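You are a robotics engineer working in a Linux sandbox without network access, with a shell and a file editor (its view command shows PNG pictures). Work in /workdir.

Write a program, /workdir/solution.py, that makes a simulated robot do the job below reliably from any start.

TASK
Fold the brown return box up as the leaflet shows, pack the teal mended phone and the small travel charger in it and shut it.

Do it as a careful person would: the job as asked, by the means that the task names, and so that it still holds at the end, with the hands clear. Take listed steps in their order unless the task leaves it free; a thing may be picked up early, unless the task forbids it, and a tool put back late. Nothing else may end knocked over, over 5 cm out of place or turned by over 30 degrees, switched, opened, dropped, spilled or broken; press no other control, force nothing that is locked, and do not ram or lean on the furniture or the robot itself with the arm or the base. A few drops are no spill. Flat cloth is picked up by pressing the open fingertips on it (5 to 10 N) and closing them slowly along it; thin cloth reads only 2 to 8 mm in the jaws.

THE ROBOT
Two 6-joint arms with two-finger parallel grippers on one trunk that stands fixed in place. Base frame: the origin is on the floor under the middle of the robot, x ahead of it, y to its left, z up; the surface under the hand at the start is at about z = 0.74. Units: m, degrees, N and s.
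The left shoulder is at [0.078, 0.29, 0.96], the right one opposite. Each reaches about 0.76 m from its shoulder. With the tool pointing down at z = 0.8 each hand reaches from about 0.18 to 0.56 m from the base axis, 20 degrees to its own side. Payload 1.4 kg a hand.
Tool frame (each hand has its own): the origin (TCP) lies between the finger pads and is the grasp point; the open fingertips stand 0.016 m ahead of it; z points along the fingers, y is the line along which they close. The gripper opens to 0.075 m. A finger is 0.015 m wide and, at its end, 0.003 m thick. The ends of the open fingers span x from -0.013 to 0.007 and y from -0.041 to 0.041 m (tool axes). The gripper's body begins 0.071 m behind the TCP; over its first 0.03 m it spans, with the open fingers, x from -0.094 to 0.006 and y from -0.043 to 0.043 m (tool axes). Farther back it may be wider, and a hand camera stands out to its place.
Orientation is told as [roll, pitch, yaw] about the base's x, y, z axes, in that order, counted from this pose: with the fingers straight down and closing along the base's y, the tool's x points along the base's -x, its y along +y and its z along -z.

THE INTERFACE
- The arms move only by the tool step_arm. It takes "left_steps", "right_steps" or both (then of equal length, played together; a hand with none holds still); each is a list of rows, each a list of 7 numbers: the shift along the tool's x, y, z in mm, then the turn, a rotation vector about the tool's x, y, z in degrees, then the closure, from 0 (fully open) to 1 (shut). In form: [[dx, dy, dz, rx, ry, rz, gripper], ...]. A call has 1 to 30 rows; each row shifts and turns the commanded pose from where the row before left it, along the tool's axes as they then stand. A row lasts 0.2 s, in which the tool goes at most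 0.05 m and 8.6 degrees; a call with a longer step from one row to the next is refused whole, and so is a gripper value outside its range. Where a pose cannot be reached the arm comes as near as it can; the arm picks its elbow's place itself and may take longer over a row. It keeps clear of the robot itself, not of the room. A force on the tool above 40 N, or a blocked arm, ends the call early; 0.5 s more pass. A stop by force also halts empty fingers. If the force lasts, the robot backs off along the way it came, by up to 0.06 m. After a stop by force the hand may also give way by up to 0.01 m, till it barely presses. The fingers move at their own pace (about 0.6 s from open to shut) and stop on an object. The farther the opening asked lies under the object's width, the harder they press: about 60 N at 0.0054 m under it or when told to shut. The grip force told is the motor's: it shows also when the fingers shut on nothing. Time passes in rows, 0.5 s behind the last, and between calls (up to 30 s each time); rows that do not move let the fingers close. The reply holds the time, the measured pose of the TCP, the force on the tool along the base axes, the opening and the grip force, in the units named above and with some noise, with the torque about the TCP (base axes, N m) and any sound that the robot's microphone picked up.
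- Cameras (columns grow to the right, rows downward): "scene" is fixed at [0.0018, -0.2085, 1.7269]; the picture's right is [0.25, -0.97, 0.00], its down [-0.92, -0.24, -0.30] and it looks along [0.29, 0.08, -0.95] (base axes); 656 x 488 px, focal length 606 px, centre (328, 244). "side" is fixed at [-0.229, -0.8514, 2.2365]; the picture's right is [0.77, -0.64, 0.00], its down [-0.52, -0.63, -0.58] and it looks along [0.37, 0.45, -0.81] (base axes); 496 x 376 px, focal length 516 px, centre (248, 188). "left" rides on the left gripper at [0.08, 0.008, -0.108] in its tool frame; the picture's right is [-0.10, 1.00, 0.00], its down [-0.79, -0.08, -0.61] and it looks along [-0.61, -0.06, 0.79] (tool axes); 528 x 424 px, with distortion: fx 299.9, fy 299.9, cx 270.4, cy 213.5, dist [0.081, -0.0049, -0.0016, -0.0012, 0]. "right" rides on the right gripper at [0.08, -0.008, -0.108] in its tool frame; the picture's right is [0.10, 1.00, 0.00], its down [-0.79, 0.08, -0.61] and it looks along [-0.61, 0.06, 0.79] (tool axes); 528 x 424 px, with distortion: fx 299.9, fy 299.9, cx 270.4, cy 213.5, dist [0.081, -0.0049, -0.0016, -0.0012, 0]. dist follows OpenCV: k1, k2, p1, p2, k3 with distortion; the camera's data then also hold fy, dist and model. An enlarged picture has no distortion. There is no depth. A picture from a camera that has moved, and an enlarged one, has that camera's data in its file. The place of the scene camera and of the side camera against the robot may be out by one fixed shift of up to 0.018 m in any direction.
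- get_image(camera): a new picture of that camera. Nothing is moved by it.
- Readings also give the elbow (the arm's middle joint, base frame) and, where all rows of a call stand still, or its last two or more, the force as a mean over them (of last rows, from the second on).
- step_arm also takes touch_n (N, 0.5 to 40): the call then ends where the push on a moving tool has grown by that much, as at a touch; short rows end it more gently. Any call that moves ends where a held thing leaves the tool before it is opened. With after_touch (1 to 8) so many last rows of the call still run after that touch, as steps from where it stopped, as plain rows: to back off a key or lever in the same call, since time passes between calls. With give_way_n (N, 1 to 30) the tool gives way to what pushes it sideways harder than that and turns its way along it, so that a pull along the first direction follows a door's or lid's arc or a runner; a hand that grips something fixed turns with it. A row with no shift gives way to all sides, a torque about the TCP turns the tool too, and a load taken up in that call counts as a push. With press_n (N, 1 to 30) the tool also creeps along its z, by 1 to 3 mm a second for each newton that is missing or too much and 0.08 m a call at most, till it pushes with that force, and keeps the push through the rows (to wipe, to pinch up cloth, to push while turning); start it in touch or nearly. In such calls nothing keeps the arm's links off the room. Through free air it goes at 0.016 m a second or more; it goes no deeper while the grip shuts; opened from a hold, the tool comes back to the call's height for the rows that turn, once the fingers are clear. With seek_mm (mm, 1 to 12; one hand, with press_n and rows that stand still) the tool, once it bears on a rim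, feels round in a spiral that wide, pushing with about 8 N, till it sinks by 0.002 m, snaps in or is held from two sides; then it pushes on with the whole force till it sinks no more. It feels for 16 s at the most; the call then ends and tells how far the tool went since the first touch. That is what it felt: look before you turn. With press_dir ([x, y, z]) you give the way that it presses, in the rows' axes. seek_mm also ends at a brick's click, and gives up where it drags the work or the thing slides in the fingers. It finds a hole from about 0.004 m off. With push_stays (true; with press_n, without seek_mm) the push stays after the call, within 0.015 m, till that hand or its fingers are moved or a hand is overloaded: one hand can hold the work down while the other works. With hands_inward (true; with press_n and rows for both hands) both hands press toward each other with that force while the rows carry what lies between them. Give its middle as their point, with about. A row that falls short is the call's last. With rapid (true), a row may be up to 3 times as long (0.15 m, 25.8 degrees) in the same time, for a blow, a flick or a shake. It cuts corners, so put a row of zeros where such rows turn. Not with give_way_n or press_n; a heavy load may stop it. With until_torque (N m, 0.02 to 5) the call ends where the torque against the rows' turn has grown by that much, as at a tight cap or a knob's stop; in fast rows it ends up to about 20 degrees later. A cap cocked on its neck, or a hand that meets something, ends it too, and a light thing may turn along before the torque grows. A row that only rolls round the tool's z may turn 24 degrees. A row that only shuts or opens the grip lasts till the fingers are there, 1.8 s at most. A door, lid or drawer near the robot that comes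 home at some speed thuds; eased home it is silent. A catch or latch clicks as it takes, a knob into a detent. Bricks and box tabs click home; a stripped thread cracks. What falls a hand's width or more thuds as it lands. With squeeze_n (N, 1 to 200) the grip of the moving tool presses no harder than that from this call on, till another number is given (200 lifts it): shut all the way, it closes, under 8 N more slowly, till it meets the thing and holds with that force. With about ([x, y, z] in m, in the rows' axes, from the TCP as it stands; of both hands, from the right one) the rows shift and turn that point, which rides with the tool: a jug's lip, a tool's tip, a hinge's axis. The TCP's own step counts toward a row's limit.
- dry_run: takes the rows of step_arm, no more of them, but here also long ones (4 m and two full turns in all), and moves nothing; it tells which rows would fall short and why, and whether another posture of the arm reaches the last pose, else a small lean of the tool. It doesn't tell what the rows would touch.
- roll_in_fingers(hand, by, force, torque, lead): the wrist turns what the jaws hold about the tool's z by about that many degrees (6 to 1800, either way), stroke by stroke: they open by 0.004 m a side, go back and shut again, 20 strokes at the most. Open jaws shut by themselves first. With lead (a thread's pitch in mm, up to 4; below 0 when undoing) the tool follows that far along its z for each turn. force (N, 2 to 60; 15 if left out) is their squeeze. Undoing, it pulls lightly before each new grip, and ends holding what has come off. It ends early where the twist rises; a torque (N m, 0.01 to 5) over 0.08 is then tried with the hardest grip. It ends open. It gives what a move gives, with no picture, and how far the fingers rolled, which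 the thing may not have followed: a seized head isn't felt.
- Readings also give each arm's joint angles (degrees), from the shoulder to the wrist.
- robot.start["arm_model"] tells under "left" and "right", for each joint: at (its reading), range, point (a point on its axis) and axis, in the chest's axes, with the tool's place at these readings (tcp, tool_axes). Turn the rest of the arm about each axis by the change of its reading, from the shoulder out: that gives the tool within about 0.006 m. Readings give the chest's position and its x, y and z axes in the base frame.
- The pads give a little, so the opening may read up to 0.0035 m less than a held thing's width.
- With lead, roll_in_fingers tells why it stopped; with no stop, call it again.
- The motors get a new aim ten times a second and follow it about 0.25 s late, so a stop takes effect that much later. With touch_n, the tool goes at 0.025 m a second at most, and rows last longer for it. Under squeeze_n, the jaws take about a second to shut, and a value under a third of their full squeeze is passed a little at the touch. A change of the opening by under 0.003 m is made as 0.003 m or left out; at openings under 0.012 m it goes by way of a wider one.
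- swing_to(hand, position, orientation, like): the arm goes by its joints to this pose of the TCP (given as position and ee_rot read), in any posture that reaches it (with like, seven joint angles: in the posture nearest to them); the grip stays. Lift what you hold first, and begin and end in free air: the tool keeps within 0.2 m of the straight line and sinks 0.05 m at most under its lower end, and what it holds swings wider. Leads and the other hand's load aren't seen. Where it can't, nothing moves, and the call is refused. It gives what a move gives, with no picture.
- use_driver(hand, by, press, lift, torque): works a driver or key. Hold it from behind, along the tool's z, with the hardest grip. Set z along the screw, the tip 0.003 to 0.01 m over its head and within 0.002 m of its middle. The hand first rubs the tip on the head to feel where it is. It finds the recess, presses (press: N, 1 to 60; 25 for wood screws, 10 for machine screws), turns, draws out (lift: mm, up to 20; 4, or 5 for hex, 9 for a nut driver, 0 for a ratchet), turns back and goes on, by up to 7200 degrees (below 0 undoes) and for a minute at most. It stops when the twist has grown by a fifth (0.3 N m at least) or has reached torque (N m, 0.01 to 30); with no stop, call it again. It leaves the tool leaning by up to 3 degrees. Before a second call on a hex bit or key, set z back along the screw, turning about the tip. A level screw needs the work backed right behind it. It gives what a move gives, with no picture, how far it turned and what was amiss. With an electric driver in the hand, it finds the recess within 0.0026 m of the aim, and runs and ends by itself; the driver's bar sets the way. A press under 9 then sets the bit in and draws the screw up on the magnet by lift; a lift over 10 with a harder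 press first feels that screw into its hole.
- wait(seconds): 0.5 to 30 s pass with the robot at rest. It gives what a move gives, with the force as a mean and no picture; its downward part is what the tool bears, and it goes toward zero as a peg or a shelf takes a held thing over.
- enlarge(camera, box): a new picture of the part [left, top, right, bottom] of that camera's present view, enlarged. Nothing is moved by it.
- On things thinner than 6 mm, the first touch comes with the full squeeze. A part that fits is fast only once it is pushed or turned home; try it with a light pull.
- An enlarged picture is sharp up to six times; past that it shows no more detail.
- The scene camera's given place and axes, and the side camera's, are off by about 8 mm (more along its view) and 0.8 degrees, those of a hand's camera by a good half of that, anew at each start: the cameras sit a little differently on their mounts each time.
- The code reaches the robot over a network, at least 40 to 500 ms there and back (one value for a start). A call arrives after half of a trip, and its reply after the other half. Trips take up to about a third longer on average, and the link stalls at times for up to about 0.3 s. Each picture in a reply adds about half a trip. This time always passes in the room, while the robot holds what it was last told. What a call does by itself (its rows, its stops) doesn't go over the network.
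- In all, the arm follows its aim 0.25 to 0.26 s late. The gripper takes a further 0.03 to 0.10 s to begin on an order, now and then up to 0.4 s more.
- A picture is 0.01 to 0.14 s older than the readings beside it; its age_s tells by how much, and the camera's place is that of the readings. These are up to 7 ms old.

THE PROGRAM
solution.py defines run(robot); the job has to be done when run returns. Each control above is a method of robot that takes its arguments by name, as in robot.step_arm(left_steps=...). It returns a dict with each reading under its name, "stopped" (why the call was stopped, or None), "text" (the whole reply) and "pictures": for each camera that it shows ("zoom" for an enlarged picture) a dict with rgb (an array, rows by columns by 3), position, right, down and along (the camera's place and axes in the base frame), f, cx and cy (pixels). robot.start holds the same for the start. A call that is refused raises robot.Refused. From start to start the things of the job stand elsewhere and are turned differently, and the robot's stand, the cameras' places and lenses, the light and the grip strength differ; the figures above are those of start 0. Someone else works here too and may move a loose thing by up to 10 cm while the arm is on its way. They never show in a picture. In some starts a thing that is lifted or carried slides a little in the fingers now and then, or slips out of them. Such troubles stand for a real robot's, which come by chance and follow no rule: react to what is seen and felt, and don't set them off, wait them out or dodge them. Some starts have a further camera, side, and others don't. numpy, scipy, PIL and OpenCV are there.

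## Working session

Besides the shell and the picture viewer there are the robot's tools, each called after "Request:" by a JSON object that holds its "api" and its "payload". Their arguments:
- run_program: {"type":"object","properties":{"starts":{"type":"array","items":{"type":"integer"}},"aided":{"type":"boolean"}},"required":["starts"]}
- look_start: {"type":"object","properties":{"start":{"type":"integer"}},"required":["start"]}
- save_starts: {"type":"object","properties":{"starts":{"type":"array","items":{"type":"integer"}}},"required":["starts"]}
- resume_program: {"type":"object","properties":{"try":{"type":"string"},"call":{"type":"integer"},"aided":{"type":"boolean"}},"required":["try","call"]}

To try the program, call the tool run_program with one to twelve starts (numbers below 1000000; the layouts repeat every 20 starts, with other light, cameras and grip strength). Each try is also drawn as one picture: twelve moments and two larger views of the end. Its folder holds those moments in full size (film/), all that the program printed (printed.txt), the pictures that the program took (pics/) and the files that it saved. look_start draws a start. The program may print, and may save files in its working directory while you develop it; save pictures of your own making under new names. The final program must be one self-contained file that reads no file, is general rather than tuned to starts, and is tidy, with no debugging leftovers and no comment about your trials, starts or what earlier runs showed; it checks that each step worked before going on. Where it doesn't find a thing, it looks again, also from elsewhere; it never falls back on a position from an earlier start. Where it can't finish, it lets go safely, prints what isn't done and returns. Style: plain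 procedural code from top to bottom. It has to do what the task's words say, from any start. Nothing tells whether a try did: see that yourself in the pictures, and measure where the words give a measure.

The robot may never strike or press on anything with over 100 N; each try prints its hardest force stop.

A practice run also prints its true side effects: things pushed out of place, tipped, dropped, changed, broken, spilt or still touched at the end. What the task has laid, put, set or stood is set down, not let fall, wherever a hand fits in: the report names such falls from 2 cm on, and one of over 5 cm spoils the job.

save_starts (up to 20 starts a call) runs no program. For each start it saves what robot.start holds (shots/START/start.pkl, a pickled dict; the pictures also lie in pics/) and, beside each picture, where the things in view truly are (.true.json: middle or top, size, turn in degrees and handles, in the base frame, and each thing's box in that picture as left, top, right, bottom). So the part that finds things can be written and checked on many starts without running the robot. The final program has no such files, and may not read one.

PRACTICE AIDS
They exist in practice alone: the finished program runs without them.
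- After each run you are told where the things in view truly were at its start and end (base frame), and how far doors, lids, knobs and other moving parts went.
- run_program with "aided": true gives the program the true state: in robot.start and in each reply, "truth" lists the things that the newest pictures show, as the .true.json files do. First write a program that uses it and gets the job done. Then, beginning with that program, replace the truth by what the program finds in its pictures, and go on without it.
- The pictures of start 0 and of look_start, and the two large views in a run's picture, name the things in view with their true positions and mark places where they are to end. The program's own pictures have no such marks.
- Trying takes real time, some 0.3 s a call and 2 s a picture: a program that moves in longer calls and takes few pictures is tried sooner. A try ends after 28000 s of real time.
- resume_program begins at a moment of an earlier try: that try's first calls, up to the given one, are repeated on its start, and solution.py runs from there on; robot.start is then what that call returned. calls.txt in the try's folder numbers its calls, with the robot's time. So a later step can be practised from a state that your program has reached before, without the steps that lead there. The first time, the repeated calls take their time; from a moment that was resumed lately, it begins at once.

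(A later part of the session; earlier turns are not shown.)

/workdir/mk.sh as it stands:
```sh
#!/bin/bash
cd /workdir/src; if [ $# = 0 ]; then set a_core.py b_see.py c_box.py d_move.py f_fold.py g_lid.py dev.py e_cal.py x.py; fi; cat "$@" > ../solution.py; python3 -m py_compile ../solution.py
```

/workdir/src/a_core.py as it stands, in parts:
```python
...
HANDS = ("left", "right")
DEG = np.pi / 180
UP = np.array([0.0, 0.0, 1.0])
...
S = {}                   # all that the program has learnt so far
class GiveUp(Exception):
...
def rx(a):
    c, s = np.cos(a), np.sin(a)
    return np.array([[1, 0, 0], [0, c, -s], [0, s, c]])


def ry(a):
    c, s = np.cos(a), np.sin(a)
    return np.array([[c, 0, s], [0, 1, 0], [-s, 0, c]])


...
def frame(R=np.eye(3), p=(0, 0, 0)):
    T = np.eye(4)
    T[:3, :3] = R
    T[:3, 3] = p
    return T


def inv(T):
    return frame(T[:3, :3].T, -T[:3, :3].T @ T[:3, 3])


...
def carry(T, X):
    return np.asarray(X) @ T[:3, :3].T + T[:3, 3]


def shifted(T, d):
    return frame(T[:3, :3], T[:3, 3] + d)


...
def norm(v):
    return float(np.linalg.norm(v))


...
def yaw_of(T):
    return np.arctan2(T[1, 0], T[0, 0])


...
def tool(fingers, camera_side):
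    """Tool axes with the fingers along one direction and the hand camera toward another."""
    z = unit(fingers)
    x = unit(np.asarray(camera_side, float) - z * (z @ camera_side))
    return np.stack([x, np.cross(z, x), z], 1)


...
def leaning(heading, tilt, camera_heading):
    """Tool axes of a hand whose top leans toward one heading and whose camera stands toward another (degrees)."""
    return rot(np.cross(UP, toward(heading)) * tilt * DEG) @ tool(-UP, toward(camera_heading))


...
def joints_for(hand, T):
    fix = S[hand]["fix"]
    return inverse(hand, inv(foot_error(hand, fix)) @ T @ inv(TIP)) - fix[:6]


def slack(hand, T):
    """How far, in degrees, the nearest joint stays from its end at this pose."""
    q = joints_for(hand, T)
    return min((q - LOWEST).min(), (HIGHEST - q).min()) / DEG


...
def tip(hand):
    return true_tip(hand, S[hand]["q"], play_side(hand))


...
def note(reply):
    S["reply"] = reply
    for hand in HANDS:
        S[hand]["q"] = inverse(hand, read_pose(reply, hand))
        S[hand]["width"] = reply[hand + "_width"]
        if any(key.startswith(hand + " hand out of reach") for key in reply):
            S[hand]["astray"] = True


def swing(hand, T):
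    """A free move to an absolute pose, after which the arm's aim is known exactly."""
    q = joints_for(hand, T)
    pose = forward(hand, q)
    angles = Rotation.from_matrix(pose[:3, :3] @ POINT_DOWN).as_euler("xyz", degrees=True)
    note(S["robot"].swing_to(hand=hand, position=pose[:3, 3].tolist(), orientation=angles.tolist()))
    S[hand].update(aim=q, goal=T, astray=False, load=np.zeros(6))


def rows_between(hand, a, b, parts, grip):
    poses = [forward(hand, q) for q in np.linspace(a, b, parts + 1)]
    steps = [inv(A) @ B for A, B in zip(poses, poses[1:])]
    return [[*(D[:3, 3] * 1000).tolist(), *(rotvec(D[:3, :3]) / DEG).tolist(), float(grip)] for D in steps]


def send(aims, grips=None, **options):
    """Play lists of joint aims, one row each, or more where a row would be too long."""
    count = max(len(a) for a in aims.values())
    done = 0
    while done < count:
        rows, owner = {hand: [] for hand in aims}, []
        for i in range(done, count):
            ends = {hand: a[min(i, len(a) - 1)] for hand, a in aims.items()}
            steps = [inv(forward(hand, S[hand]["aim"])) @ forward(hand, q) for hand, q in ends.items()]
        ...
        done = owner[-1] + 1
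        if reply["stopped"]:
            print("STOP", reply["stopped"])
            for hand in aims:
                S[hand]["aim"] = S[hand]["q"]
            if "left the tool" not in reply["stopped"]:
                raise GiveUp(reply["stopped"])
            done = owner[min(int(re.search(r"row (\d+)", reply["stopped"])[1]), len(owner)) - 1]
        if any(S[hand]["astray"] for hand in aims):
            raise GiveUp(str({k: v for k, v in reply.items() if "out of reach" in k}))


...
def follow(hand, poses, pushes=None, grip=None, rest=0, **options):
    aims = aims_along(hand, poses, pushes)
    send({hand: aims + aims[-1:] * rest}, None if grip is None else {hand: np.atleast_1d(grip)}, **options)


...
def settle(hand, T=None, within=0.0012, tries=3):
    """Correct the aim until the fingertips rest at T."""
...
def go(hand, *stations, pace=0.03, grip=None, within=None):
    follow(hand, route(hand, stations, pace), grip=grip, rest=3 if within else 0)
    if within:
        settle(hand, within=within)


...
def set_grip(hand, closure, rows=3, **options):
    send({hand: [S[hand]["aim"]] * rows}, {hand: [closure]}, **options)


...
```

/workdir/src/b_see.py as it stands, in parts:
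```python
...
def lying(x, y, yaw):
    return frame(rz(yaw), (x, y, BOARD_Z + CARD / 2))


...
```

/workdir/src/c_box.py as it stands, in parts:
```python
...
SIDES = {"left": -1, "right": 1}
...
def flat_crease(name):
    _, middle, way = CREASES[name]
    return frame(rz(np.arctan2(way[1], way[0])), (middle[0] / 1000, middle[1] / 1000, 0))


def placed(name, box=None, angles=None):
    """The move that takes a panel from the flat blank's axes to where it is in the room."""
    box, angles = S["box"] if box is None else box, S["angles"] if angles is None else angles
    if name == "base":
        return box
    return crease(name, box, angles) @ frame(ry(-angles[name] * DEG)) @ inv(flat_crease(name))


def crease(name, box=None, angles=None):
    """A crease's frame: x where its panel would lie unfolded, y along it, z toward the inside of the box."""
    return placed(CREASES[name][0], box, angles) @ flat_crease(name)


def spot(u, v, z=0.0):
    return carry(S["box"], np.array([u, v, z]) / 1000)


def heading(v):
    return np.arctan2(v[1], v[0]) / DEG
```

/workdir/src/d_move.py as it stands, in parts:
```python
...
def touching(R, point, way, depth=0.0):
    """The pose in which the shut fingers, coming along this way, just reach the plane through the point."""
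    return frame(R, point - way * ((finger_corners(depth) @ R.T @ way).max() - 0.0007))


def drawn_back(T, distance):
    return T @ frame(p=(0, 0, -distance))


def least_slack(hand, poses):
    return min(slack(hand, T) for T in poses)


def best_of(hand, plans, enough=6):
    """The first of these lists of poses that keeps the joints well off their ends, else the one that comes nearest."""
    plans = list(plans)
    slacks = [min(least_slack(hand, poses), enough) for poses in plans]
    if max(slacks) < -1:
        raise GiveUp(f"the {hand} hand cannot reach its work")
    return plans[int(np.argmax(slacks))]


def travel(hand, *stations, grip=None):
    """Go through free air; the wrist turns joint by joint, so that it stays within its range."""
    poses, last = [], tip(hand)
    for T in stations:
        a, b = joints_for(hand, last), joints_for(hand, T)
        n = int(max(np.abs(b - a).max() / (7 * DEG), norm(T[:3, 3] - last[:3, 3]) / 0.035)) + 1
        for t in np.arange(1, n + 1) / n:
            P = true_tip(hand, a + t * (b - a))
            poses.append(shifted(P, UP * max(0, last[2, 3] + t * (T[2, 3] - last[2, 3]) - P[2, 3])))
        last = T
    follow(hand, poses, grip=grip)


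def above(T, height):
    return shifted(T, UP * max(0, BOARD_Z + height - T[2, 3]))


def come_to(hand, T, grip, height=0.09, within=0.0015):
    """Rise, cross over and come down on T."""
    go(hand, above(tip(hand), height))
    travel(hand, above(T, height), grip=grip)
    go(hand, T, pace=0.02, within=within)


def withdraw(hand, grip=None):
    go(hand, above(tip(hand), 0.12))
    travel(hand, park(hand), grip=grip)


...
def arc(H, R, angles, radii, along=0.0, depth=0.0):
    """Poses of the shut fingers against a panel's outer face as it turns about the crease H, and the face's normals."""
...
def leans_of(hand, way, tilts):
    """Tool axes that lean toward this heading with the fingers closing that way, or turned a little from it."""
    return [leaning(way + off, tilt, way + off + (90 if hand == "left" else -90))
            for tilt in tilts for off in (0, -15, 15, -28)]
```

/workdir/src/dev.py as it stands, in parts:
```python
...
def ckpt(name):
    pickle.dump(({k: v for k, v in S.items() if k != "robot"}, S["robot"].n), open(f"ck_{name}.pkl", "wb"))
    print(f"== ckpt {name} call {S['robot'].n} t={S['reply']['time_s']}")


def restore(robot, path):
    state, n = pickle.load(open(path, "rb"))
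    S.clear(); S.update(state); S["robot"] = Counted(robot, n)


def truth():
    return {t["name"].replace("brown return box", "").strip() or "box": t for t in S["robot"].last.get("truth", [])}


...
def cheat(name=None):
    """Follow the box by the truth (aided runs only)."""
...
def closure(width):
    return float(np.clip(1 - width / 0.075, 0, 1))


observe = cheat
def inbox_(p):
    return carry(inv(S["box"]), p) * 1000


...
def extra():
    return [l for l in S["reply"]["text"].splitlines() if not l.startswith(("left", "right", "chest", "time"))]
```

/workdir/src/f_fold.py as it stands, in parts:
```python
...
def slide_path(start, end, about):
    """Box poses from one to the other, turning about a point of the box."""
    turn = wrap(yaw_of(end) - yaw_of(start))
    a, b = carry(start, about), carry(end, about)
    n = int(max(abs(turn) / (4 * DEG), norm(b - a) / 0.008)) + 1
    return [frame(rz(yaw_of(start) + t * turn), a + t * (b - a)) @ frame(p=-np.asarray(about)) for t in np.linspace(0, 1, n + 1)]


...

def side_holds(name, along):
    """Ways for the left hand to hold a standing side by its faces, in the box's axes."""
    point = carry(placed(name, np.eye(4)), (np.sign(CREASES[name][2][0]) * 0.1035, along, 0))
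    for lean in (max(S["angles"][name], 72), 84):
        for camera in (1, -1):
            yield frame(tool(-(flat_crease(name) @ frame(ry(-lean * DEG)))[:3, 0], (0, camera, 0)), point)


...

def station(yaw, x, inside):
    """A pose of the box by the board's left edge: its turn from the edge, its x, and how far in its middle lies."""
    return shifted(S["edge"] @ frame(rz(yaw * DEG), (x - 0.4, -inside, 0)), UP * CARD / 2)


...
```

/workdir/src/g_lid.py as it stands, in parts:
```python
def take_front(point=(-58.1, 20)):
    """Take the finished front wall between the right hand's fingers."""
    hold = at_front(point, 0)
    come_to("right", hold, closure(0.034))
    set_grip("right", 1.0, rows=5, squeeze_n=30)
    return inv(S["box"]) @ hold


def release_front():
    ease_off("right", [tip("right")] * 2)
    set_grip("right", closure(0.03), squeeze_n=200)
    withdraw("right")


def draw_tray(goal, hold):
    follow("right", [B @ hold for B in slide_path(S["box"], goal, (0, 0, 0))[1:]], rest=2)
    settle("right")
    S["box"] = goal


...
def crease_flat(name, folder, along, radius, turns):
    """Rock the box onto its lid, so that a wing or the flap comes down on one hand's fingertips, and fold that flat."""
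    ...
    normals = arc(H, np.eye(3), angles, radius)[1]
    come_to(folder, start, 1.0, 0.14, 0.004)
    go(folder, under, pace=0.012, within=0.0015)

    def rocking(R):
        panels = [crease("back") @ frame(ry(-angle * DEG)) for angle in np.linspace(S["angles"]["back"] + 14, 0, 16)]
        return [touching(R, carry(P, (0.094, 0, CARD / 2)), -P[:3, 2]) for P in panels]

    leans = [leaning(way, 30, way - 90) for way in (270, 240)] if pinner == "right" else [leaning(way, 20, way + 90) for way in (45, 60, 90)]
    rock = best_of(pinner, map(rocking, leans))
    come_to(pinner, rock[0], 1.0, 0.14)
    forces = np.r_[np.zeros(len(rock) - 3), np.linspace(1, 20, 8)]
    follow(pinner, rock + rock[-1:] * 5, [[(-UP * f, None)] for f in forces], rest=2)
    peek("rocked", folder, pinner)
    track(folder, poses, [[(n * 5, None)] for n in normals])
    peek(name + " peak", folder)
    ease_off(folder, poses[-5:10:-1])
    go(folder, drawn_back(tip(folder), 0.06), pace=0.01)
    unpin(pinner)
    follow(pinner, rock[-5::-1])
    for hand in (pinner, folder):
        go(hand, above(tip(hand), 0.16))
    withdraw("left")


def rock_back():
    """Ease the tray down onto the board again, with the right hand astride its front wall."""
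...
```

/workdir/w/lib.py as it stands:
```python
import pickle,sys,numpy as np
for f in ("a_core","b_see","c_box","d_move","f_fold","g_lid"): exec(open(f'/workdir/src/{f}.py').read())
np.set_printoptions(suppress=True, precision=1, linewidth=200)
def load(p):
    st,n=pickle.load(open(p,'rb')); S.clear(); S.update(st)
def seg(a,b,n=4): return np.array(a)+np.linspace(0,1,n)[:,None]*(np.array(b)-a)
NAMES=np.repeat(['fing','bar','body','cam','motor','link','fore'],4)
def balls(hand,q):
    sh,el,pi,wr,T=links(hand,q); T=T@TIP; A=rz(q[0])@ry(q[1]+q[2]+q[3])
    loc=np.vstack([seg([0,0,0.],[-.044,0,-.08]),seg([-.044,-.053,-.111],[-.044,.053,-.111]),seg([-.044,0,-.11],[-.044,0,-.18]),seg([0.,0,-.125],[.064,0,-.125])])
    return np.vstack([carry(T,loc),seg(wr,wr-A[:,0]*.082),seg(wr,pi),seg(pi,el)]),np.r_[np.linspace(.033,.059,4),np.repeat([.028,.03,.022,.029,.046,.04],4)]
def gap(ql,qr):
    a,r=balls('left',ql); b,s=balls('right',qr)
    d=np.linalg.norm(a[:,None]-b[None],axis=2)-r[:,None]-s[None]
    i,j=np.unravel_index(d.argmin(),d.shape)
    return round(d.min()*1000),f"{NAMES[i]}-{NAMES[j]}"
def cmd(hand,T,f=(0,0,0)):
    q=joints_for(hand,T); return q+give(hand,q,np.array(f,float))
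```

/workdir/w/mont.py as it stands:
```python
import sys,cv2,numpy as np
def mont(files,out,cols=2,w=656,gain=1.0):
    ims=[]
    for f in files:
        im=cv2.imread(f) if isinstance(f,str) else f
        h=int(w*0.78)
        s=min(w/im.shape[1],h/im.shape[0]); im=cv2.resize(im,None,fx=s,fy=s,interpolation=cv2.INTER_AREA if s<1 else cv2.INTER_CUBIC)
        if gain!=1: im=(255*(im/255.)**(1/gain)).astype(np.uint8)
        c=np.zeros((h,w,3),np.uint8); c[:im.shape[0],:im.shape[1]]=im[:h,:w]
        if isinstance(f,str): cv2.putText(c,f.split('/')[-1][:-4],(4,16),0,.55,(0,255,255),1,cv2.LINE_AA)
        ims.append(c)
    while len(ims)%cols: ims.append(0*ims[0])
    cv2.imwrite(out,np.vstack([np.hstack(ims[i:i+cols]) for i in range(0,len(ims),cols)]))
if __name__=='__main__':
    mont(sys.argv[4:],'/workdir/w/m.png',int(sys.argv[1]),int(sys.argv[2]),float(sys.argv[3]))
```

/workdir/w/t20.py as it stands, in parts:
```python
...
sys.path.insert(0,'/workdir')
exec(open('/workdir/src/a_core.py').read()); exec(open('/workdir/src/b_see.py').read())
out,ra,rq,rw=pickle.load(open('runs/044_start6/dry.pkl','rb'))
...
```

```bash
cd /workdir && python3 - <<'EOF'
import re
p='src/d_move.py'; s=open(p).read()
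old=s[s.index("def best_of"):s.index("def travel")]
new='''def is_clear(hand, poses):
    """Whether the arm can take these poses without meeting the robot's body or the other arm."""
    keys = [poses[i] for i in np.unique(np.linspace(0, len(poses) - 1, 14).astype(int))]
    way = list(np.linspace(S[hand]["aim"], joints_for(hand, above(keys[0], 0.16)), 7)) + [joints_for(hand, T) for T in keys]
    rows = [rows_between(hand, a, b, 1, S[hand]["grip"])[0] for a, b in zip(way, way[1:])]
    return max(short_rows(S["robot"].dry_run(**{hand + "_steps": rows})["text"]), default=0) <= 6


def best_of(hand, plans, enough=6):
    """The first of these lists of poses that keeps the joints well off their ends, else the one that comes nearest."""
    rated = sorted(((min(least_slack(hand, poses), enough), poses) for poses in plans), key=lambda pair: -pair[0])
    for margin, poses in rated:
        if margin > -1 and is_clear(hand, poses):
            return poses
        print("   not clear", hand, round(margin))
    raise GiveUp(f"the {hand} hand cannot reach its work")


'''
s=s.replace(old,new); open(p,'w').write(s)
p='src/a_core.py'; s=open(p).read()
s=s.replace('''        if any(key.startswith(hand + " hand out of reach") for key in reply):
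            S[hand]["astray"] = True
''','')
s=s.replace('''        if any(S[hand]["astray"] for hand in aims):
            raise GiveUp(str({k: v for k, v in reply.items() if "out of reach" in k}))
''','''        if short_rows(reply["text"]): print("SHORT", extra())
        if len(owner) in short_rows(reply["text"]):
            for hand in aims:
                S[hand]["aim"] = S[hand]["q"]
            raise GiveUp("a hand could not get to its place")
''')
s=s.replace('''def send(aims''','''def short_rows(text):
    """The numbers of the rows that a reply names as out of reach."""
    return [int(n) for rows in re.findall(r"(?:fall short|as far as the arm can): row ([\\d, ]+)", text) for n in rows.split(",")]


def send(aims''')
s=s.replace("astray=False, ","")
open(p,'w').write(s)
EOF
grep -n astray src/*.py
cat > src/x.py <<'EOF'


def run(robot):
    restore(robot, "/workdir/runs/058_start6/ck_back.pkl")
    S["trace"] = None
    draw_tray(station(48, 0.45, 0.14), take_front())
    release_front()
    cheat("diag")
    ckpt("diag")
    crease_flat("left wing", "right", 0.008, 0.022, (20, 34, 10, 0))
    rock_back()
    cheat("lwing")
    ckpt("lwing")
    crease_flat("right wing", "left", 0.008, 0.022, (12, 24, 34))
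    rock_back()
    cheat("rwing")
    ckpt("rwing")
    crease_flat("flap", "left", 0.0, 0.023, (-12, -24, -34))
    rock_back()
    cheat("flap")
    ckpt("flap")
EOF
./mk.sh
```

```text
(no output)
```

Request:
{"api": "resume_program", "payload": {"try": "058_start6", "call": 485, "aided": true}}

```text
start 6: the program crashed; ended at 688 s after 24 calls; force stops 0; side effects: none; picture: runs/062_start6/film.png
truly, at the start (base frame, m): brown return box middle [0.405, 0.143, 0.747], turned -92.0 degrees; teal mended phone middle [0.484, -0.181, 0.754], turned -107.0 degrees; brown return box inside top [0.407, 0.143, 0.749], turned -92.0 degrees; small travel charger middle [0.29, -0.237, 0.757], turned 96.0 degrees; brown return box left front ear middle [0.327, 0.247, 0.747], turned to -0.0 degrees (shut 90.0, open 0.0); brown return box left side middle [0.409, 0.244, 0.747], turned to -0.0 degrees (shut 90.0, open 0.0); brown return box inner wall middle [0.278, 0.148, 0.747], turned to 0.0 degrees (shut 90.0, open 0.0); brown return box left back ear middle [0.489, 0.241, 0.747], turned to 0.0 degrees (shut 90.0, open 0.0); brown return box wall top middle [0.301, 0.147, 0.747], turned to 0.0 degrees (shut 90.0, open 0.0); brown return box front wall middle [0.324, 0.146, 0.747], turned to -0.0 degrees (shut 90.0, open 0.0)
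truly, at the end (base frame, m): brown return box middle [0.445, 0.075, 0.747], turned 51.0 degrees; teal mended phone middle [0.484, -0.181, 0.754], turned -107.0 degrees; brown return box inside top [0.444, 0.076, 0.749], turned 51.0 degrees; small travel charger middle [0.29, -0.237, 0.757], turned 96.0 degrees; brown return box lid flap middle [0.306, 0.188, 0.866], turned to 1.4 degrees (shut 90.0, open 0.0); brown return box right lid wing middle [0.4, 0.229, 0.816], turned to 0.1 degrees (shut 90.0, open 0.0); brown return box lid middle [0.344, 0.157, 0.814], turned to 6.1 degrees (shut 90.0, open 0.0); brown return box left lid wing middle [0.285, 0.087, 0.816], turned to 1.3 degrees (shut 90.0, open 0.0); brown return box right back ear middle [0.437, 0.158, 0.767], turned to 88.6 degrees (shut 90.0, open 0.0); brown return box back wall middle [0.386, 0.123, 0.76], turned to 40.3 degrees (shut 90.0, open 0.0)
truly, parts that move: brown return box left front ear turns from 90 (shut) to 0 (open) degrees: -0 at the start, -0 to -0 on the way, -0 at the end; brown return box left side turns from 90 (shut) to 0 (open) degrees: -0 at the start, -0 to 89.3 on the way, 89.3 at the end; brown return box inner wall turns from 90 (shut) to 0 (open) degrees: 0 at the start, 0 to 89.5 on the way, 89.2 at the end; brown return box left back ear turns from 90 (shut) to 0 (open) degrees: 0 at the start, 0 to 89.6 on the way, 89.5 at the end; brown return box wall top turns from 90 (shut) to 0 (open) degrees: 0 at the start, 0 to 91.3 on the way, 89.8 at the end; brown return box front wall turns from 90 (shut) to 0 (open) degrees: -0 at the start, -0 to 89.4 on the way, 89.2 at the end; brown return box lid flap turns from 90 (shut) to 0 (open) degrees: 1.4 at the start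, 1.4 to 1.4 on the way, 1.4 at the end; brown return box left lid wing turns from 90 (shut) to 0 (open) degrees: 1.3 at the start, 1.3 to 1.3 on the way, 1.3 at the end
diag box [0.445, 0.075, 0.747] 51.0 tilt 0 | flap 1, lid 6, Lwing 1, Rback ear 89, back 40 
== ckpt diag call 501 t=686.5
   not clear right 6
   not clear right 6
   not clear right 6
   not clear right 6
   not clear right 6
   not clear right 6
   not clear right 6
   not clear right 6
Traceback (most recent call last):
  File "solution.py", line 1418, in run
    crease_flat("left wing", "right", 0.008, 0.022, (20, 34, 10, 0))
    ~~~~~~~~~~~^^^^^^^^^^^^^^^^^^^^^^^^^^^^^^^^^^^^^^^^^^^^^^^^^^^^^
  File "solution.py", line 1223, in crease_flat
    start, under, *poses = best_of(folder, (plan(leaning(out + off, 50, out + off + sense * camera)) for off in turns for camera in (90, 65)))
                           ~~~~~~~^^^^^^^^^^^^^^^^^^^^^^^^^^^^^^^^^^^^^^^^^^^^^^^^^^^^^^^^^^^^^^^^^^^^^^^^^^^^^^^^^^^^^^^^^^^^^^^^^^^^^^^^^^^^
  File "solution.py", line 796, in best_of
    raise GiveUp(f"the {hand} hand cannot reach its work")
<run_path>.GiveUp: the right hand cannot reach its work
```

```bash
cd /workdir && cat > src/x.py <<'EOF'


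def run(robot):
    restore(robot, "/workdir/runs/058_start6/ck_back.pkl")
    for k in ("back","lid","flap","left wing","right wing"): S["angles"][k]=0
    def first(hand, cands, f):
        best = None
        for c in cands:
            poses = f(c)
            m = least_slack(hand, poses)
            if m > 0 and is_clear(hand, poses):
                if m > 6: return f"{m:.0f}@{c}"
                best = best or f"{m:.0f}@{c}"
        return best
    for yaw in (60, 75, 90):
      for bx in (0.44, 0.47, 0.5):
        for by in (0.0, 0.09, 0.19):
          S["box"]=lying(bx,by,yaw*DEG)
          out=[]
          for name,hand in (("right wing","left"),("left wing","right")):
            H=crease(name); o=heading(H[:3,0]); s=1 if hand=="left" else -1
            def f(c):
                R=leaning(o+c[0],50,o+c[0]+s*c[1])
                poses=arc(H,R,[0,60,120,175],0.023,0)[0]
                return [shifted(drawn_back(poses[0],0.03), H[:3,0]*0.01)]+poses
            out.append(f"{name} {first(hand,[(off,cam) for off in (0,12,-12,24,-24) for cam in (90,65)],f)}")
          out.append(f"rpin {first('right',[(h,t) for t in (30,40) for h in (270,240)],lambda c:[touching(leaning(c[0],c[1],c[0]-90),spot(0,155,z),-UP) for z in (1.4,70)])}")
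          out.append(f"lpin {first('left',[(h,20) for h in (90,60)],lambda c:[touching(leaning(c[0],c[1],c[0]+90),spot(0,155,z),-UP) for z in (1.4,70)])}")
          print(yaw,bx,by," | ".join(out))
EOF
./mk.sh
```

```text
(no output)
```

Request:
{"api": "resume_program", "payload": {"try": "058_start6", "call": 485}}

```text
start 6: the program ran to its end; ended at 685 s after 194 calls; force stops 0; side effects: none; picture: runs/063_start6/film.png
truly, at the start (base frame, m): brown return box middle [0.405, 0.143, 0.747], turned -92.0 degrees; teal mended phone middle [0.484, -0.181, 0.754], turned -107.0 degrees; brown return box inside top [0.407, 0.143, 0.749], turned -92.0 degrees; small travel charger middle [0.29, -0.237, 0.757], turned 96.0 degrees; brown return box left front ear middle [0.327, 0.247, 0.747], turned to -0.0 degrees (shut 90.0, open 0.0); brown return box left side middle [0.409, 0.244, 0.747], turned to -0.0 degrees (shut 90.0, open 0.0); brown return box inner wall middle [0.278, 0.148, 0.747], turned to 0.0 degrees (shut 90.0, open 0.0); brown return box left back ear middle [0.489, 0.241, 0.747], turned to 0.0 degrees (shut 90.0, open 0.0); brown return box wall top middle [0.301, 0.147, 0.747], turned to 0.0 degrees (shut 90.0, open 0.0); brown return box front wall middle [0.324, 0.146, 0.747], turned to -0.0 degrees (shut 90.0, open 0.0)
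truly, at the end (base frame, m): brown return box middle [0.346, 0.037, 0.747], turned 2.0 degrees; teal mended phone middle [0.484, -0.181, 0.754], turned -107.0 degrees; brown return box inside top [0.346, 0.039, 0.749], turned 2.0 degrees; small travel charger middle [0.29, -0.237, 0.757], turned 96.0 degrees; brown return box lid flap middle [0.341, 0.212, 0.87], turned to 1.4 degrees (shut 90.0, open 0.0); brown return box left lid wing middle [0.251, 0.164, 0.818], turned to 1.3 degrees (shut 90.0, open 0.0); brown return box lid middle [0.342, 0.165, 0.816], turned to 6.6 degrees (shut 90.0, open 0.0); brown return box right lid wing middle [0.434, 0.169, 0.818], turned to 0.1 degrees (shut 90.0, open 0.0); brown return box left back ear middle [0.285, 0.094, 0.767], turned to 89.6 degrees (shut 90.0, open 0.0); brown return box back wall middle [0.344, 0.113, 0.761], turned to 42.0 degrees (shut 90.0, open 0.0)
truly, parts that move: brown return box left front ear turns from 90 (shut) to 0 (open) degrees: -0 at the start, -0 to -0 on the way, -0 at the end; brown return box left side turns from 90 (shut) to 0 (open) degrees: -0 at the start, -0 to -0 on the way, -0 at the end; brown return box inner wall turns from 90 (shut) to 0 (open) degrees: 0 at the start, 0 to 0 on the way, 0 at the end; brown return box left back ear turns from 90 (shut) to 0 (open) degrees: 0 at the start, 0 to 89.6 on the way, 89.6 at the end; brown return box wall top turns from 90 (shut) to 0 (open) degrees: 0 at the start, 0 to 0 on the way, 0 at the end; brown return box front wall turns from 90 (shut) to 0 (open) degrees: -0 at the start, -0 to -0 on the way, -0 at the end; brown return box lid flap turns from 90 (shut) to 0 (open) degrees: 1.4 at the start, 1.4 to 1.4 on the way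, 1.4 at the end; brown return box left lid wing turns from 90 (shut) to 0 (open) degrees: 1.3 at the start, 1.3 to 1.3 on the way, 1.3 at the end
70, 30) | lpin 42@(90, 20)
60 0.44 0.09 right wing 13@(12, 90) | left wing None | rpin 54@(270, 30) | lpin 35@(90, 20)
60 0.44 0.19 right wing None | left wing None | rpin 8@(270, 30) | lpin 36@(90, 20)
60 0.47 0.0 right wing 22@(12, 90) | left wing None | rpin 57@(270, 30) | lpin 49@(90, 20)
60 0.47 0.09 right wing 21@(24, 90) | left wing None | rpin 49@(270, 30) | lpin 43@(90, 20)
60 0.47 0.19 right wing None | left wing None | rpin 22@(240, 30) | lpin 41@(90, 20)
60 0.5 0.0 right wing 16@(12, 90) | left wing 16@(12, 90) | rpin 52@(270, 30) | lpin 47@(90, 20)
60 0.5 0.09 right wing 16@(24, 90) | left wing 27@(12, 90) | rpin 39@(270, 30) | lpin 44@(90, 20)
60 0.5 0.19 right wing None | left wing 33@(12, 90) | rpin 18@(240, 30) | lpin 38@(90, 20)
75 0.44 0.0 right wing 34@(0, 90) | left wing 28@(24, 90) | rpin 49@(270, 30) | lpin 43@(90, 20)
75 0.44 0.09 right wing 27@(0, 90) | left wing 33@(24, 90) | rpin 57@(270, 30) | lpin 33@(90, 20)
75 0.44 0.19 right wing 18@(12, 90) | left wing 45@(24, 90) | rpin 40@(270, 30) | lpin 30@(90, 20)
75 0.47 0.0 right wing 34@(0, 90) | left wing 23@(12, 90) | rpin 56@(270, 30) | lpin 50@(90, 20)
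75 0.47 0.09 right wing 23@(0, 90) | left wing 28@(12, 90) | rpin 56@(270, 30) | lpin 41@(90, 20)
75 0.47 0.19 right wing 15@(12, 90) | left wing 42@(12, 90) | rpin 29@(270, 30) | lpin 38@(90, 20)
75 0.5 0.0 right wing 34@(0, 90) | left wing 19@(0, 90) | rpin 56@(270, 30) | lpin 49@(90, 20)
75 0.5 0.09 right wing 18@(0, 90) | left wing 25@(0, 90) | rpin 51@(270, 30) | lpin 47@(90, 20)
75 0.5 0.19 right wing 12@(12, 90) | left wing 38@(0, 90) | rpin 12@(270, 30) | lpin 42@(90, 20)
90 0.44 0.0 right wing 24@(0, 90) | left wing 25@(0, 90) | rpin 41@(270, 30) | lpin 48@(90, 20)
90 0.44 0.09 right wing 26@(0, 90) | left wing 26@(0, 90) | rpin 57@(270, 30) | lpin 35@(90, 20)
90 0.44 0.19 right wing 31@(0, 90) | left wing 36@(0, 90) | rpin 52@(270, 30) | lpin 29@(90, 20)
90 0.47 0.0 right wing 32@(0, 90) | left wing 33@(0, 90) | rpin 48@(270, 30) | lpin 52@(90, 20)
90 0.47 0.09 right wing 34@(0, 90) | left wing 34@(0, 90) | rpin 59@(270, 30) | lpin 43@(90, 20)
90 0.47 0.19 right wing 29@(0, 90) | left wing 43@(0, 90) | rpin 48@(270, 30) | lpin 37@(90, 20)
90 0.5 0.0 right wing 34@(0, 90) | left wing 34@(0, 90) | rpin 56@(270, 30) | lpin 48@(90, 20)
90 0.5 0.09 right wing 34@(0, 90) | left wing 38@(0, 90) | rpin 55@(270, 30) | lpin 49@(90, 20)
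90 0.5 0.19 right wing 26@(0, 90) | left wing 44@(0, 90) | rpin 38@(270, 30) | lpin 45@(90, 20)
```

```bash
cd /workdir && head -12 runs/063_start6/printed.txt
```

```text
60 0.44 0.0 right wing 14@(0, 90) | left wing None | rpin 59@(270, 30) | lpin 42@(90, 20)
60 0.44 0.09 right wing 13@(12, 90) | left wing None | rpin 54@(270, 30) | lpin 35@(90, 20)
60 0.44 0.19 right wing None | left wing None | rpin 8@(270, 30) | lpin 36@(90, 20)
60 0.47 0.0 right wing 22@(12, 90) | left wing None | rpin 57@(270, 30) | lpin 49@(90, 20)
60 0.47 0.09 right wing 21@(24, 90) | left wing None | rpin 49@(270, 30) | lpin 43@(90, 20)
60 0.47 0.19 right wing None | left wing None | rpin 22@(240, 30) | lpin 41@(90, 20)
60 0.5 0.0 right wing 16@(12, 90) | left wing 16@(12, 90) | rpin 52@(270, 30) | lpin 47@(90, 20)
60 0.5 0.09 right wing 16@(24, 90) | left wing 27@(12, 90) | rpin 39@(270, 30) | lpin 44@(90, 20)
60 0.5 0.19 right wing None | left wing 33@(12, 90) | rpin 18@(240, 30) | lpin 38@(90, 20)
75 0.44 0.0 right wing 34@(0, 90) | left wing 28@(24, 90) | rpin 49@(270, 30) | lpin 43@(90, 20)
75 0.44 0.09 right wing 27@(0, 90) | left wing 33@(24, 90) | rpin 57@(270, 30) | lpin 33@(90, 20)
75 0.44 0.19 right wing 18@(12, 90) | left wing 45@(24, 90) | rpin 40@(270, 30) | lpin 30@(90, 20)
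```

```bash
cd /workdir && python3 - <<'EOF'
p='src/f_fold.py'; s=open(p).read()
old=s[s.index("def side_holds"):s.index("def station(")]
new='''def wall_holds():
    """Ways to hold the walls that stand by their faces, in the box's axes."""
    for side, s in SIDES.items():
        name = side + " side"
        if S["angles"][name] > 45:
            point = carry(placed(name, np.eye(4)), (s * 0.1035, -0.005, 0))
            for lean in {max(S["angles"][name], 72), max(S["angles"][name], 84)}:
                down = -(flat_crease(name) @ frame(ry(-lean * DEG)))[:3, 0]
                for camera, aside in ((1, 0), (-1, 0), (-1, 18), (1, 18))[:3 if S["angles"]["back"] > 20 else 4]:
                    yield frame(rx(-camera * aside * DEG) @ tool(down, (0, camera, 0)), point)
    if S["angles"]["inner"] > 75:
        for way in (0, 180):
            for aside in (0, 15, 30):
                yield frame(leaning(way, aside, way), (0, -0.0581, 0.02))


def slide_box(goal, width=0.032):
    """Take the box by a standing wall and slide it toward the goal, as far as one hold allows."""
    way = slide_path(S["box"], goal, (0, 0, 0))
    options = []
    for hand in HANDS:
        for hold in wall_holds():
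            poses = [drawn_back(way[0] @ hold, 0.035)] + [B @ hold for B in way]
            slacks = np.minimum.accumulate([slack(hand, T) for T in poses])
            count = (slacks > 5).sum()
            if count > 2:
                options.append((count, min(slacks[count - 1], 25), hand, poses[:count]))
    for _, _, hand, poses in sorted(options, key=lambda o: o[:2], reverse=True):
        if is_clear(hand, poses):
            break
    else:
        raise GiveUp("no hand can take hold of the box")
    print("slide", hand, len(poses), len(way) + 1, inbox_(poses[1][:3, 3]))
    come_to(hand, poses[0], closure(width), 0.15)
    go(hand, poses[1], pace=0.012, within=0.0015)
    set_grip(hand, 1.0, rows=5, squeeze_n=25)
    follow(hand, poses[2:], rest=2)
    settle(hand, tries=1)
    set_grip(hand, closure(width - 0.005), rows=3, squeeze_n=200)
    go(hand, drawn_back(tip(hand), 0.04), pace=0.012)
    withdraw(hand)


def bring_box(goal, within=0.008, turn=4):
    for _ in range(5):
        off = inv(goal) @ S["box"]
        if norm(off[:2, 3]) < within and abs(yaw_of(off)) < turn * DEG:
            return
        slide_box(goal)
        observe("slid")


'''
s=s.replace(old,new); open(p,'w').write(s)
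p='src/d_move.py'; s=open(p).read()
s=s.replace("go(hand, above(tip(hand), 0.12))","go(hand, above(tip(hand), 0.16))"); open(p,'w').write(s)
p='src/g_lid.py'; s=open(p).read()
s=s.replace('''    leans = [leaning(way, 30, way - 90) for way in (270, 240)] if pinner == "right" else [leaning(way, 20, way + 90) for way in (45, 60, 90)]
    rock = best_of(pinner, map(rocking, leans))''','''    rock = best_of(pinner, map(rocking, leans_of(pinner, out + 180, (30, 38))))''')
s=s.replace('''    for hand in (pinner, folder):
        go(hand, above(tip(hand), 0.16))
    withdraw("left")
''','''    for hand in (pinner, folder):
        withdraw(hand)
''')
open(p,'w').write(s)
EOF
cat > src/x.py <<'EOF'


def run(robot):
    restore(robot, "/workdir/runs/058_start6/ck_back.pkl")
    S["trace"] = None
    crease_flat("flap", "left", 0.0, 0.023, (0, -12, -24))
    cheat("flap")
    ckpt("flap")
    if truth()["box"]["tilt"] > 5: rock_back(); cheat("back")
    bring_box(station(86, 0.455, 0.13), 0.015, 6)
    ckpt("turned")
    crease_flat("left wing", "right", 0.008, 0.022, (0, 12, 24))
    cheat("lwing")
    ckpt("lwing")
    crease_flat("right wing", "left", 0.008, 0.022, (0, 12, -12))
    cheat("rwing")
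    ckpt("rwing")
EOF
./mk.sh
```

```text
(no output)
```

Request:
{"api": "resume_program", "payload": {"try": "058_start6", "call": 485, "aided": true}}

```text
start 6: the program crashed; ended at 745 s after 54 calls; force stops 0; side effects: return box right side is still touched; picture: runs/064_start6/film.png
truly, at the start (base frame, m): brown return box middle [0.405, 0.143, 0.747], turned -92.0 degrees; teal mended phone middle [0.484, -0.181, 0.754], turned -107.0 degrees; brown return box inside top [0.407, 0.143, 0.749], turned -92.0 degrees; small travel charger middle [0.29, -0.237, 0.757], turned 96.0 degrees; brown return box left front ear middle [0.327, 0.247, 0.747], turned to -0.0 degrees (shut 90.0, open 0.0); brown return box left side middle [0.409, 0.244, 0.747], turned to -0.0 degrees (shut 90.0, open 0.0); brown return box inner wall middle [0.278, 0.148, 0.747], turned to 0.0 degrees (shut 90.0, open 0.0); brown return box left back ear middle [0.489, 0.241, 0.747], turned to 0.0 degrees (shut 90.0, open 0.0); brown return box wall top middle [0.301, 0.147, 0.747], turned to 0.0 degrees (shut 90.0, open 0.0); brown return box front wall middle [0.324, 0.146, 0.747], turned to -0.0 degrees (shut 90.0, open 0.0)
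truly, at the end (base frame, m): brown return box middle [0.469, 0.082, 0.748], turned 89.0 degrees; teal mended phone middle [0.484, -0.181, 0.754], turned -107.0 degrees; brown return box inside top [0.467, 0.082, 0.75], turned 89.0 degrees; small travel charger middle [0.29, -0.237, 0.757], turned 96.0 degrees; brown return box right side middle [0.471, 0.164, 0.767], turned to 89.3 degrees (shut 90.0, open 0.0); brown return box right back ear middle [0.411, 0.143, 0.767], turned to 88.1 degrees (shut 90.0, open 0.0); brown return box wall top middle [0.528, 0.081, 0.787], turned to 91.1 degrees (shut 90.0, open 0.0); brown return box inner wall middle [0.524, 0.081, 0.768], turned to 87.9 degrees (shut 90.0, open 0.0); brown return box front wall middle [0.531, 0.081, 0.768], turned to 89.2 degrees (shut 90.0, open 0.0); brown return box back wall middle [0.392, 0.084, 0.76], turned to 37.7 degrees (shut 90.0, open 0.0); brown return box right lid wing middle [0.335, 0.177, 0.811], turned to 0.1 degrees (shut 90.0, open 0.0); brown return box left back ear middle [0.409, 0.024, 0.768], turned to 89.0 degrees (shut 90.0, open 0.0); brown return box lid middle [0.335, 0.086, 0.81], turned to 4.6 degrees (shut 90.0, open 0.0); brown return box left side middle [0.467, 0.001, 0.768], turned to 89.3 degrees (shut 90.0, open 0.0); brown return box lid flap middle [0.304, 0.087, 0.858], turned to 95.1 degrees (shut 90.0, open 0.0); brown return box left lid wing middle [0.331, -0.006, 0.813], turned to 1.3 degrees (shut 90.0, open 0.0)
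truly, parts that move: brown return box left front ear turns from 90 (shut) to 0 (open) degrees: -0 at the start, -0 to -0 on the way, -0 at the end; brown return box left side turns from 90 (shut) to 0 (open) degrees: -0 at the start, -0 to 89.3 on the way, 89.3 at the end; brown return box inner wall turns from 90 (shut) to 0 (open) degrees: 0 at the start, 0 to 87.9 on the way, 87.9 at the end; brown return box left back ear turns from 90 (shut) to 0 (open) degrees: 0 at the start, 0 to 89.6 on the way, 89 at the end; brown return box wall top turns from 90 (shut) to 0 (open) degrees: 0 at the start, 0 to 91.1 on the way, 91.1 at the end; brown return box front wall turns from 90 (shut) to 0 (open) degrees: -0 at the start, -0 to 89.2 on the way, 89.2 at the end; brown return box lid flap turns from 90 (shut) to 0 (open) degrees: 1.4 at the start, 1.4 to 172 on the way, 95.1 at the end; brown return box left lid wing turns from 90 (shut) to 0 (open) degrees: 1.3 at the start, 1.3 to 1.3 on the way, 1.3 at the end
rocked ltip [  3.9 240.1  -3.5] w 0.0 F [-0.1  0.  -2.9] rtip [ -1.3 146.5  -4.1] w 0.0 F [-1.7 -3.6 23. ] box [0.345, 0.056, 0.793] 1.0 tilt 44 | lid 5, flap 12, back 39, Lback ear 89, Rback ear 88, Lwing 1, Lside 89, Rside 89, top 91, inner 88, front 89 
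flap peak ltip [ -2.1 190.9   3.7] w 0.0 F [-0.6  4.4  8.1] box [0.346, 0.056, 0.793] 1.0 tilt 44 | flap 172, lid 5, back 39, Lback ear 89, Rback ear 88, Lwing 1, Lside 89, Rside 89, top 91, inner 88, front 89 
flap box [0.346, 0.038, 0.747] 1.0 tilt 0 | flap 95, Lwing 1, lid 5, Lback ear 89, back 38 
== ckpt flap call 526 t=721.6
slide left 24 24 [81.8 -5.  22. ]
Traceback (most recent call last):
  File "solution.py", line 1430, in run
    bring_box(station(86, 0.455, 0.13), 0.015, 6)
    ~~~~~~~~~^^^^^^^^^^^^^^^^^^^^^^^^^^^^^^^^^^^^
  File "solution.py", line 980, in bring_box
    slide_box(goal)
    ~~~~~~~~~^^^^^^
  File "solution.py", line 969, in slide_box
    settle(hand, tries=1)
    ~~~~~~^^^^^^^^^^^^^^^
  File "solution.py", line 330, in settle
    raise GiveUp(f"something is in the way of the {hand} hand")
<run_path>.GiveUp: something is in the way of the left hand
```

```bash
cd /workdir && tail -8 runs/064_start6/calls.txt | cut -c1-600; cat > w/t27.py <<'EOF'
exec(open('/workdir/w/lib.py').read())
load('runs/064_start6/ck_flap.pkl')
print(S["box"][:3,3]*1000, S["gauge"][:3,3]*1000, yaw_of(S["gauge"])/DEG, station(86,.455,.13)[:3,3]*1000, yaw_of(S["edge"])/DEG)
print((S["gauge"]@lying(.469,.082,89*DEG))[:3,3]*1000)
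EOF
python3 w/t27.py
```

```text
532 730.9 s step_arm
533 731.7 s step_arm
534 733.9 s step_arm
535 734.7 s step_arm
536 735.6 s step_arm
537 736.4 s step_arm
538 739.0 s step_arm
539 744.5 s step_arm
[354.5  41.4 747.4] [8.7 2.2 0. ] 0.19396939957687104 [461.5  88.8 747.4] 2.8797392543038196
[477.4  85.8 747.4]
```

View /workdir/runs/064_start6/film.png

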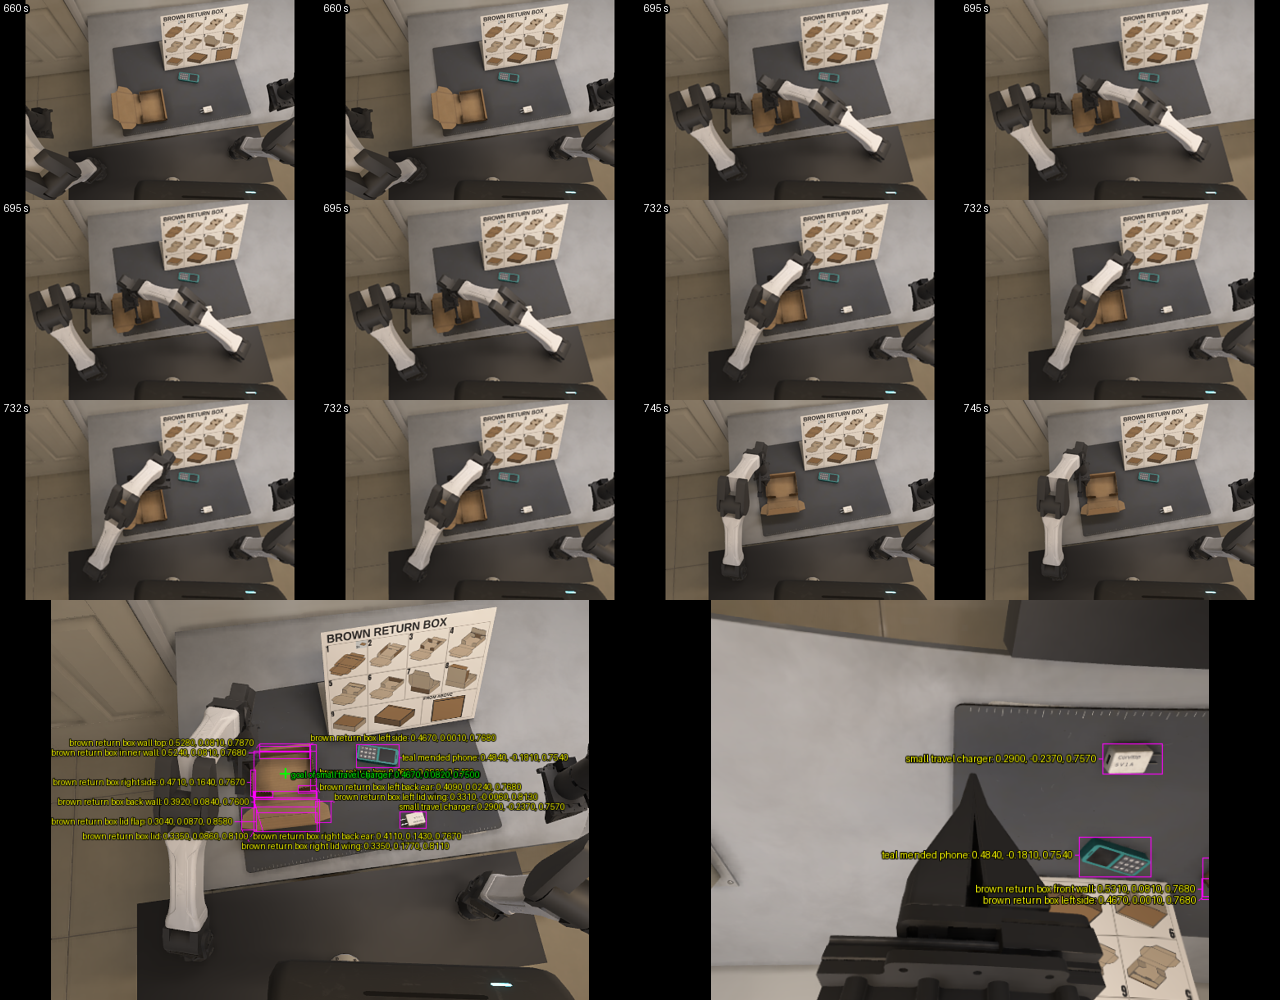

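```bash
cd /workdir && python3 - <<'EOF'
import pickle
L=pickle.load(open('w/lay.pkl','rb'))
print(L[6].keys())
for k,v in L[6].items():
    if 'return box' not in k or k=='brown return box': print(k,v)
EOF
```

```text
dict_keys(['brown return box', 'teal mended phone', 'brown return box inside', 'small travel charger', 'brown return box left front ear', 'brown return box left side', 'brown return box inner wall', 'brown return box left back ear', 'brown return box wall top', 'brown return box front wall'])
brown return box {'name': 'brown return box', 'centre': [0.405, 0.143, 0.747], 'size': [0.163, 0.123, 0.003], 'yaw': -92.0, 'tilt': 0, 'foot_top_z': [0.746, 0.749], 'box': [-2, 164, 121, 249]}
teal mended phone {'name': 'teal mended phone', 'centre': [0.484, -0.181, 0.754], 'size': [0.112, 0.046, 0.017], 'yaw': -107.0, 'tilt': 0, 'foot_top_z': [0.746, 0.763]}
small travel charger {'name': 'small travel charger', 'centre': [0.29, -0.237, 0.757], 'size': [0.062, 0.032, 0.023], 'yaw': 96.0, 'tilt': 0, 'foot_top_z': [0.746, 0.769]}
```

View /workdir/start0/pics/000_side.png

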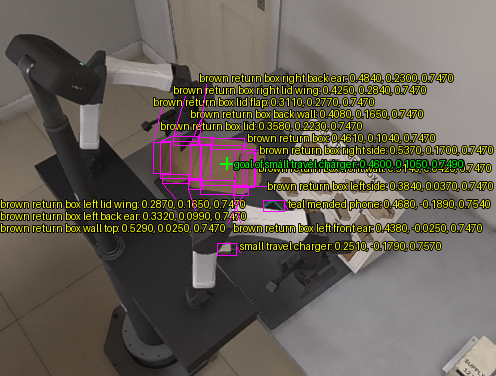

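```bash
cd /workdir && ls shots/6/pics shots/0/pics; for i in $(seq 0 19); do ls shots/$i/pics | grep -c side.png; done | tr '\n' ' '; python3 w/mont.py 2 800 1.0 shots/0/pics/000_scene.png shots/0/pics/000_side.png shots/2/pics/000_scene.png shots/6/pics/000_scene.png
```

```text
shots/0/pics:
000_left.json
000_left.png
000_left.true.json
000_right.json
000_right.png
000_right.true.json
000_scene.json
000_scene.png
000_scene.true.json
000_side.json
000_side.png
000_side.true.json

shots/6/pics:
000_left.json
000_left.png
000_left.true.json
000_right.json
000_right.png
000_right.true.json
000_scene.json
000_scene.png
000_scene.true.json
000_side.json
000_side.png
000_side.true.json
1 1 1 1 1 1 1 1 1 1 1 1 1 1 1 1 1 1 1 1 
```

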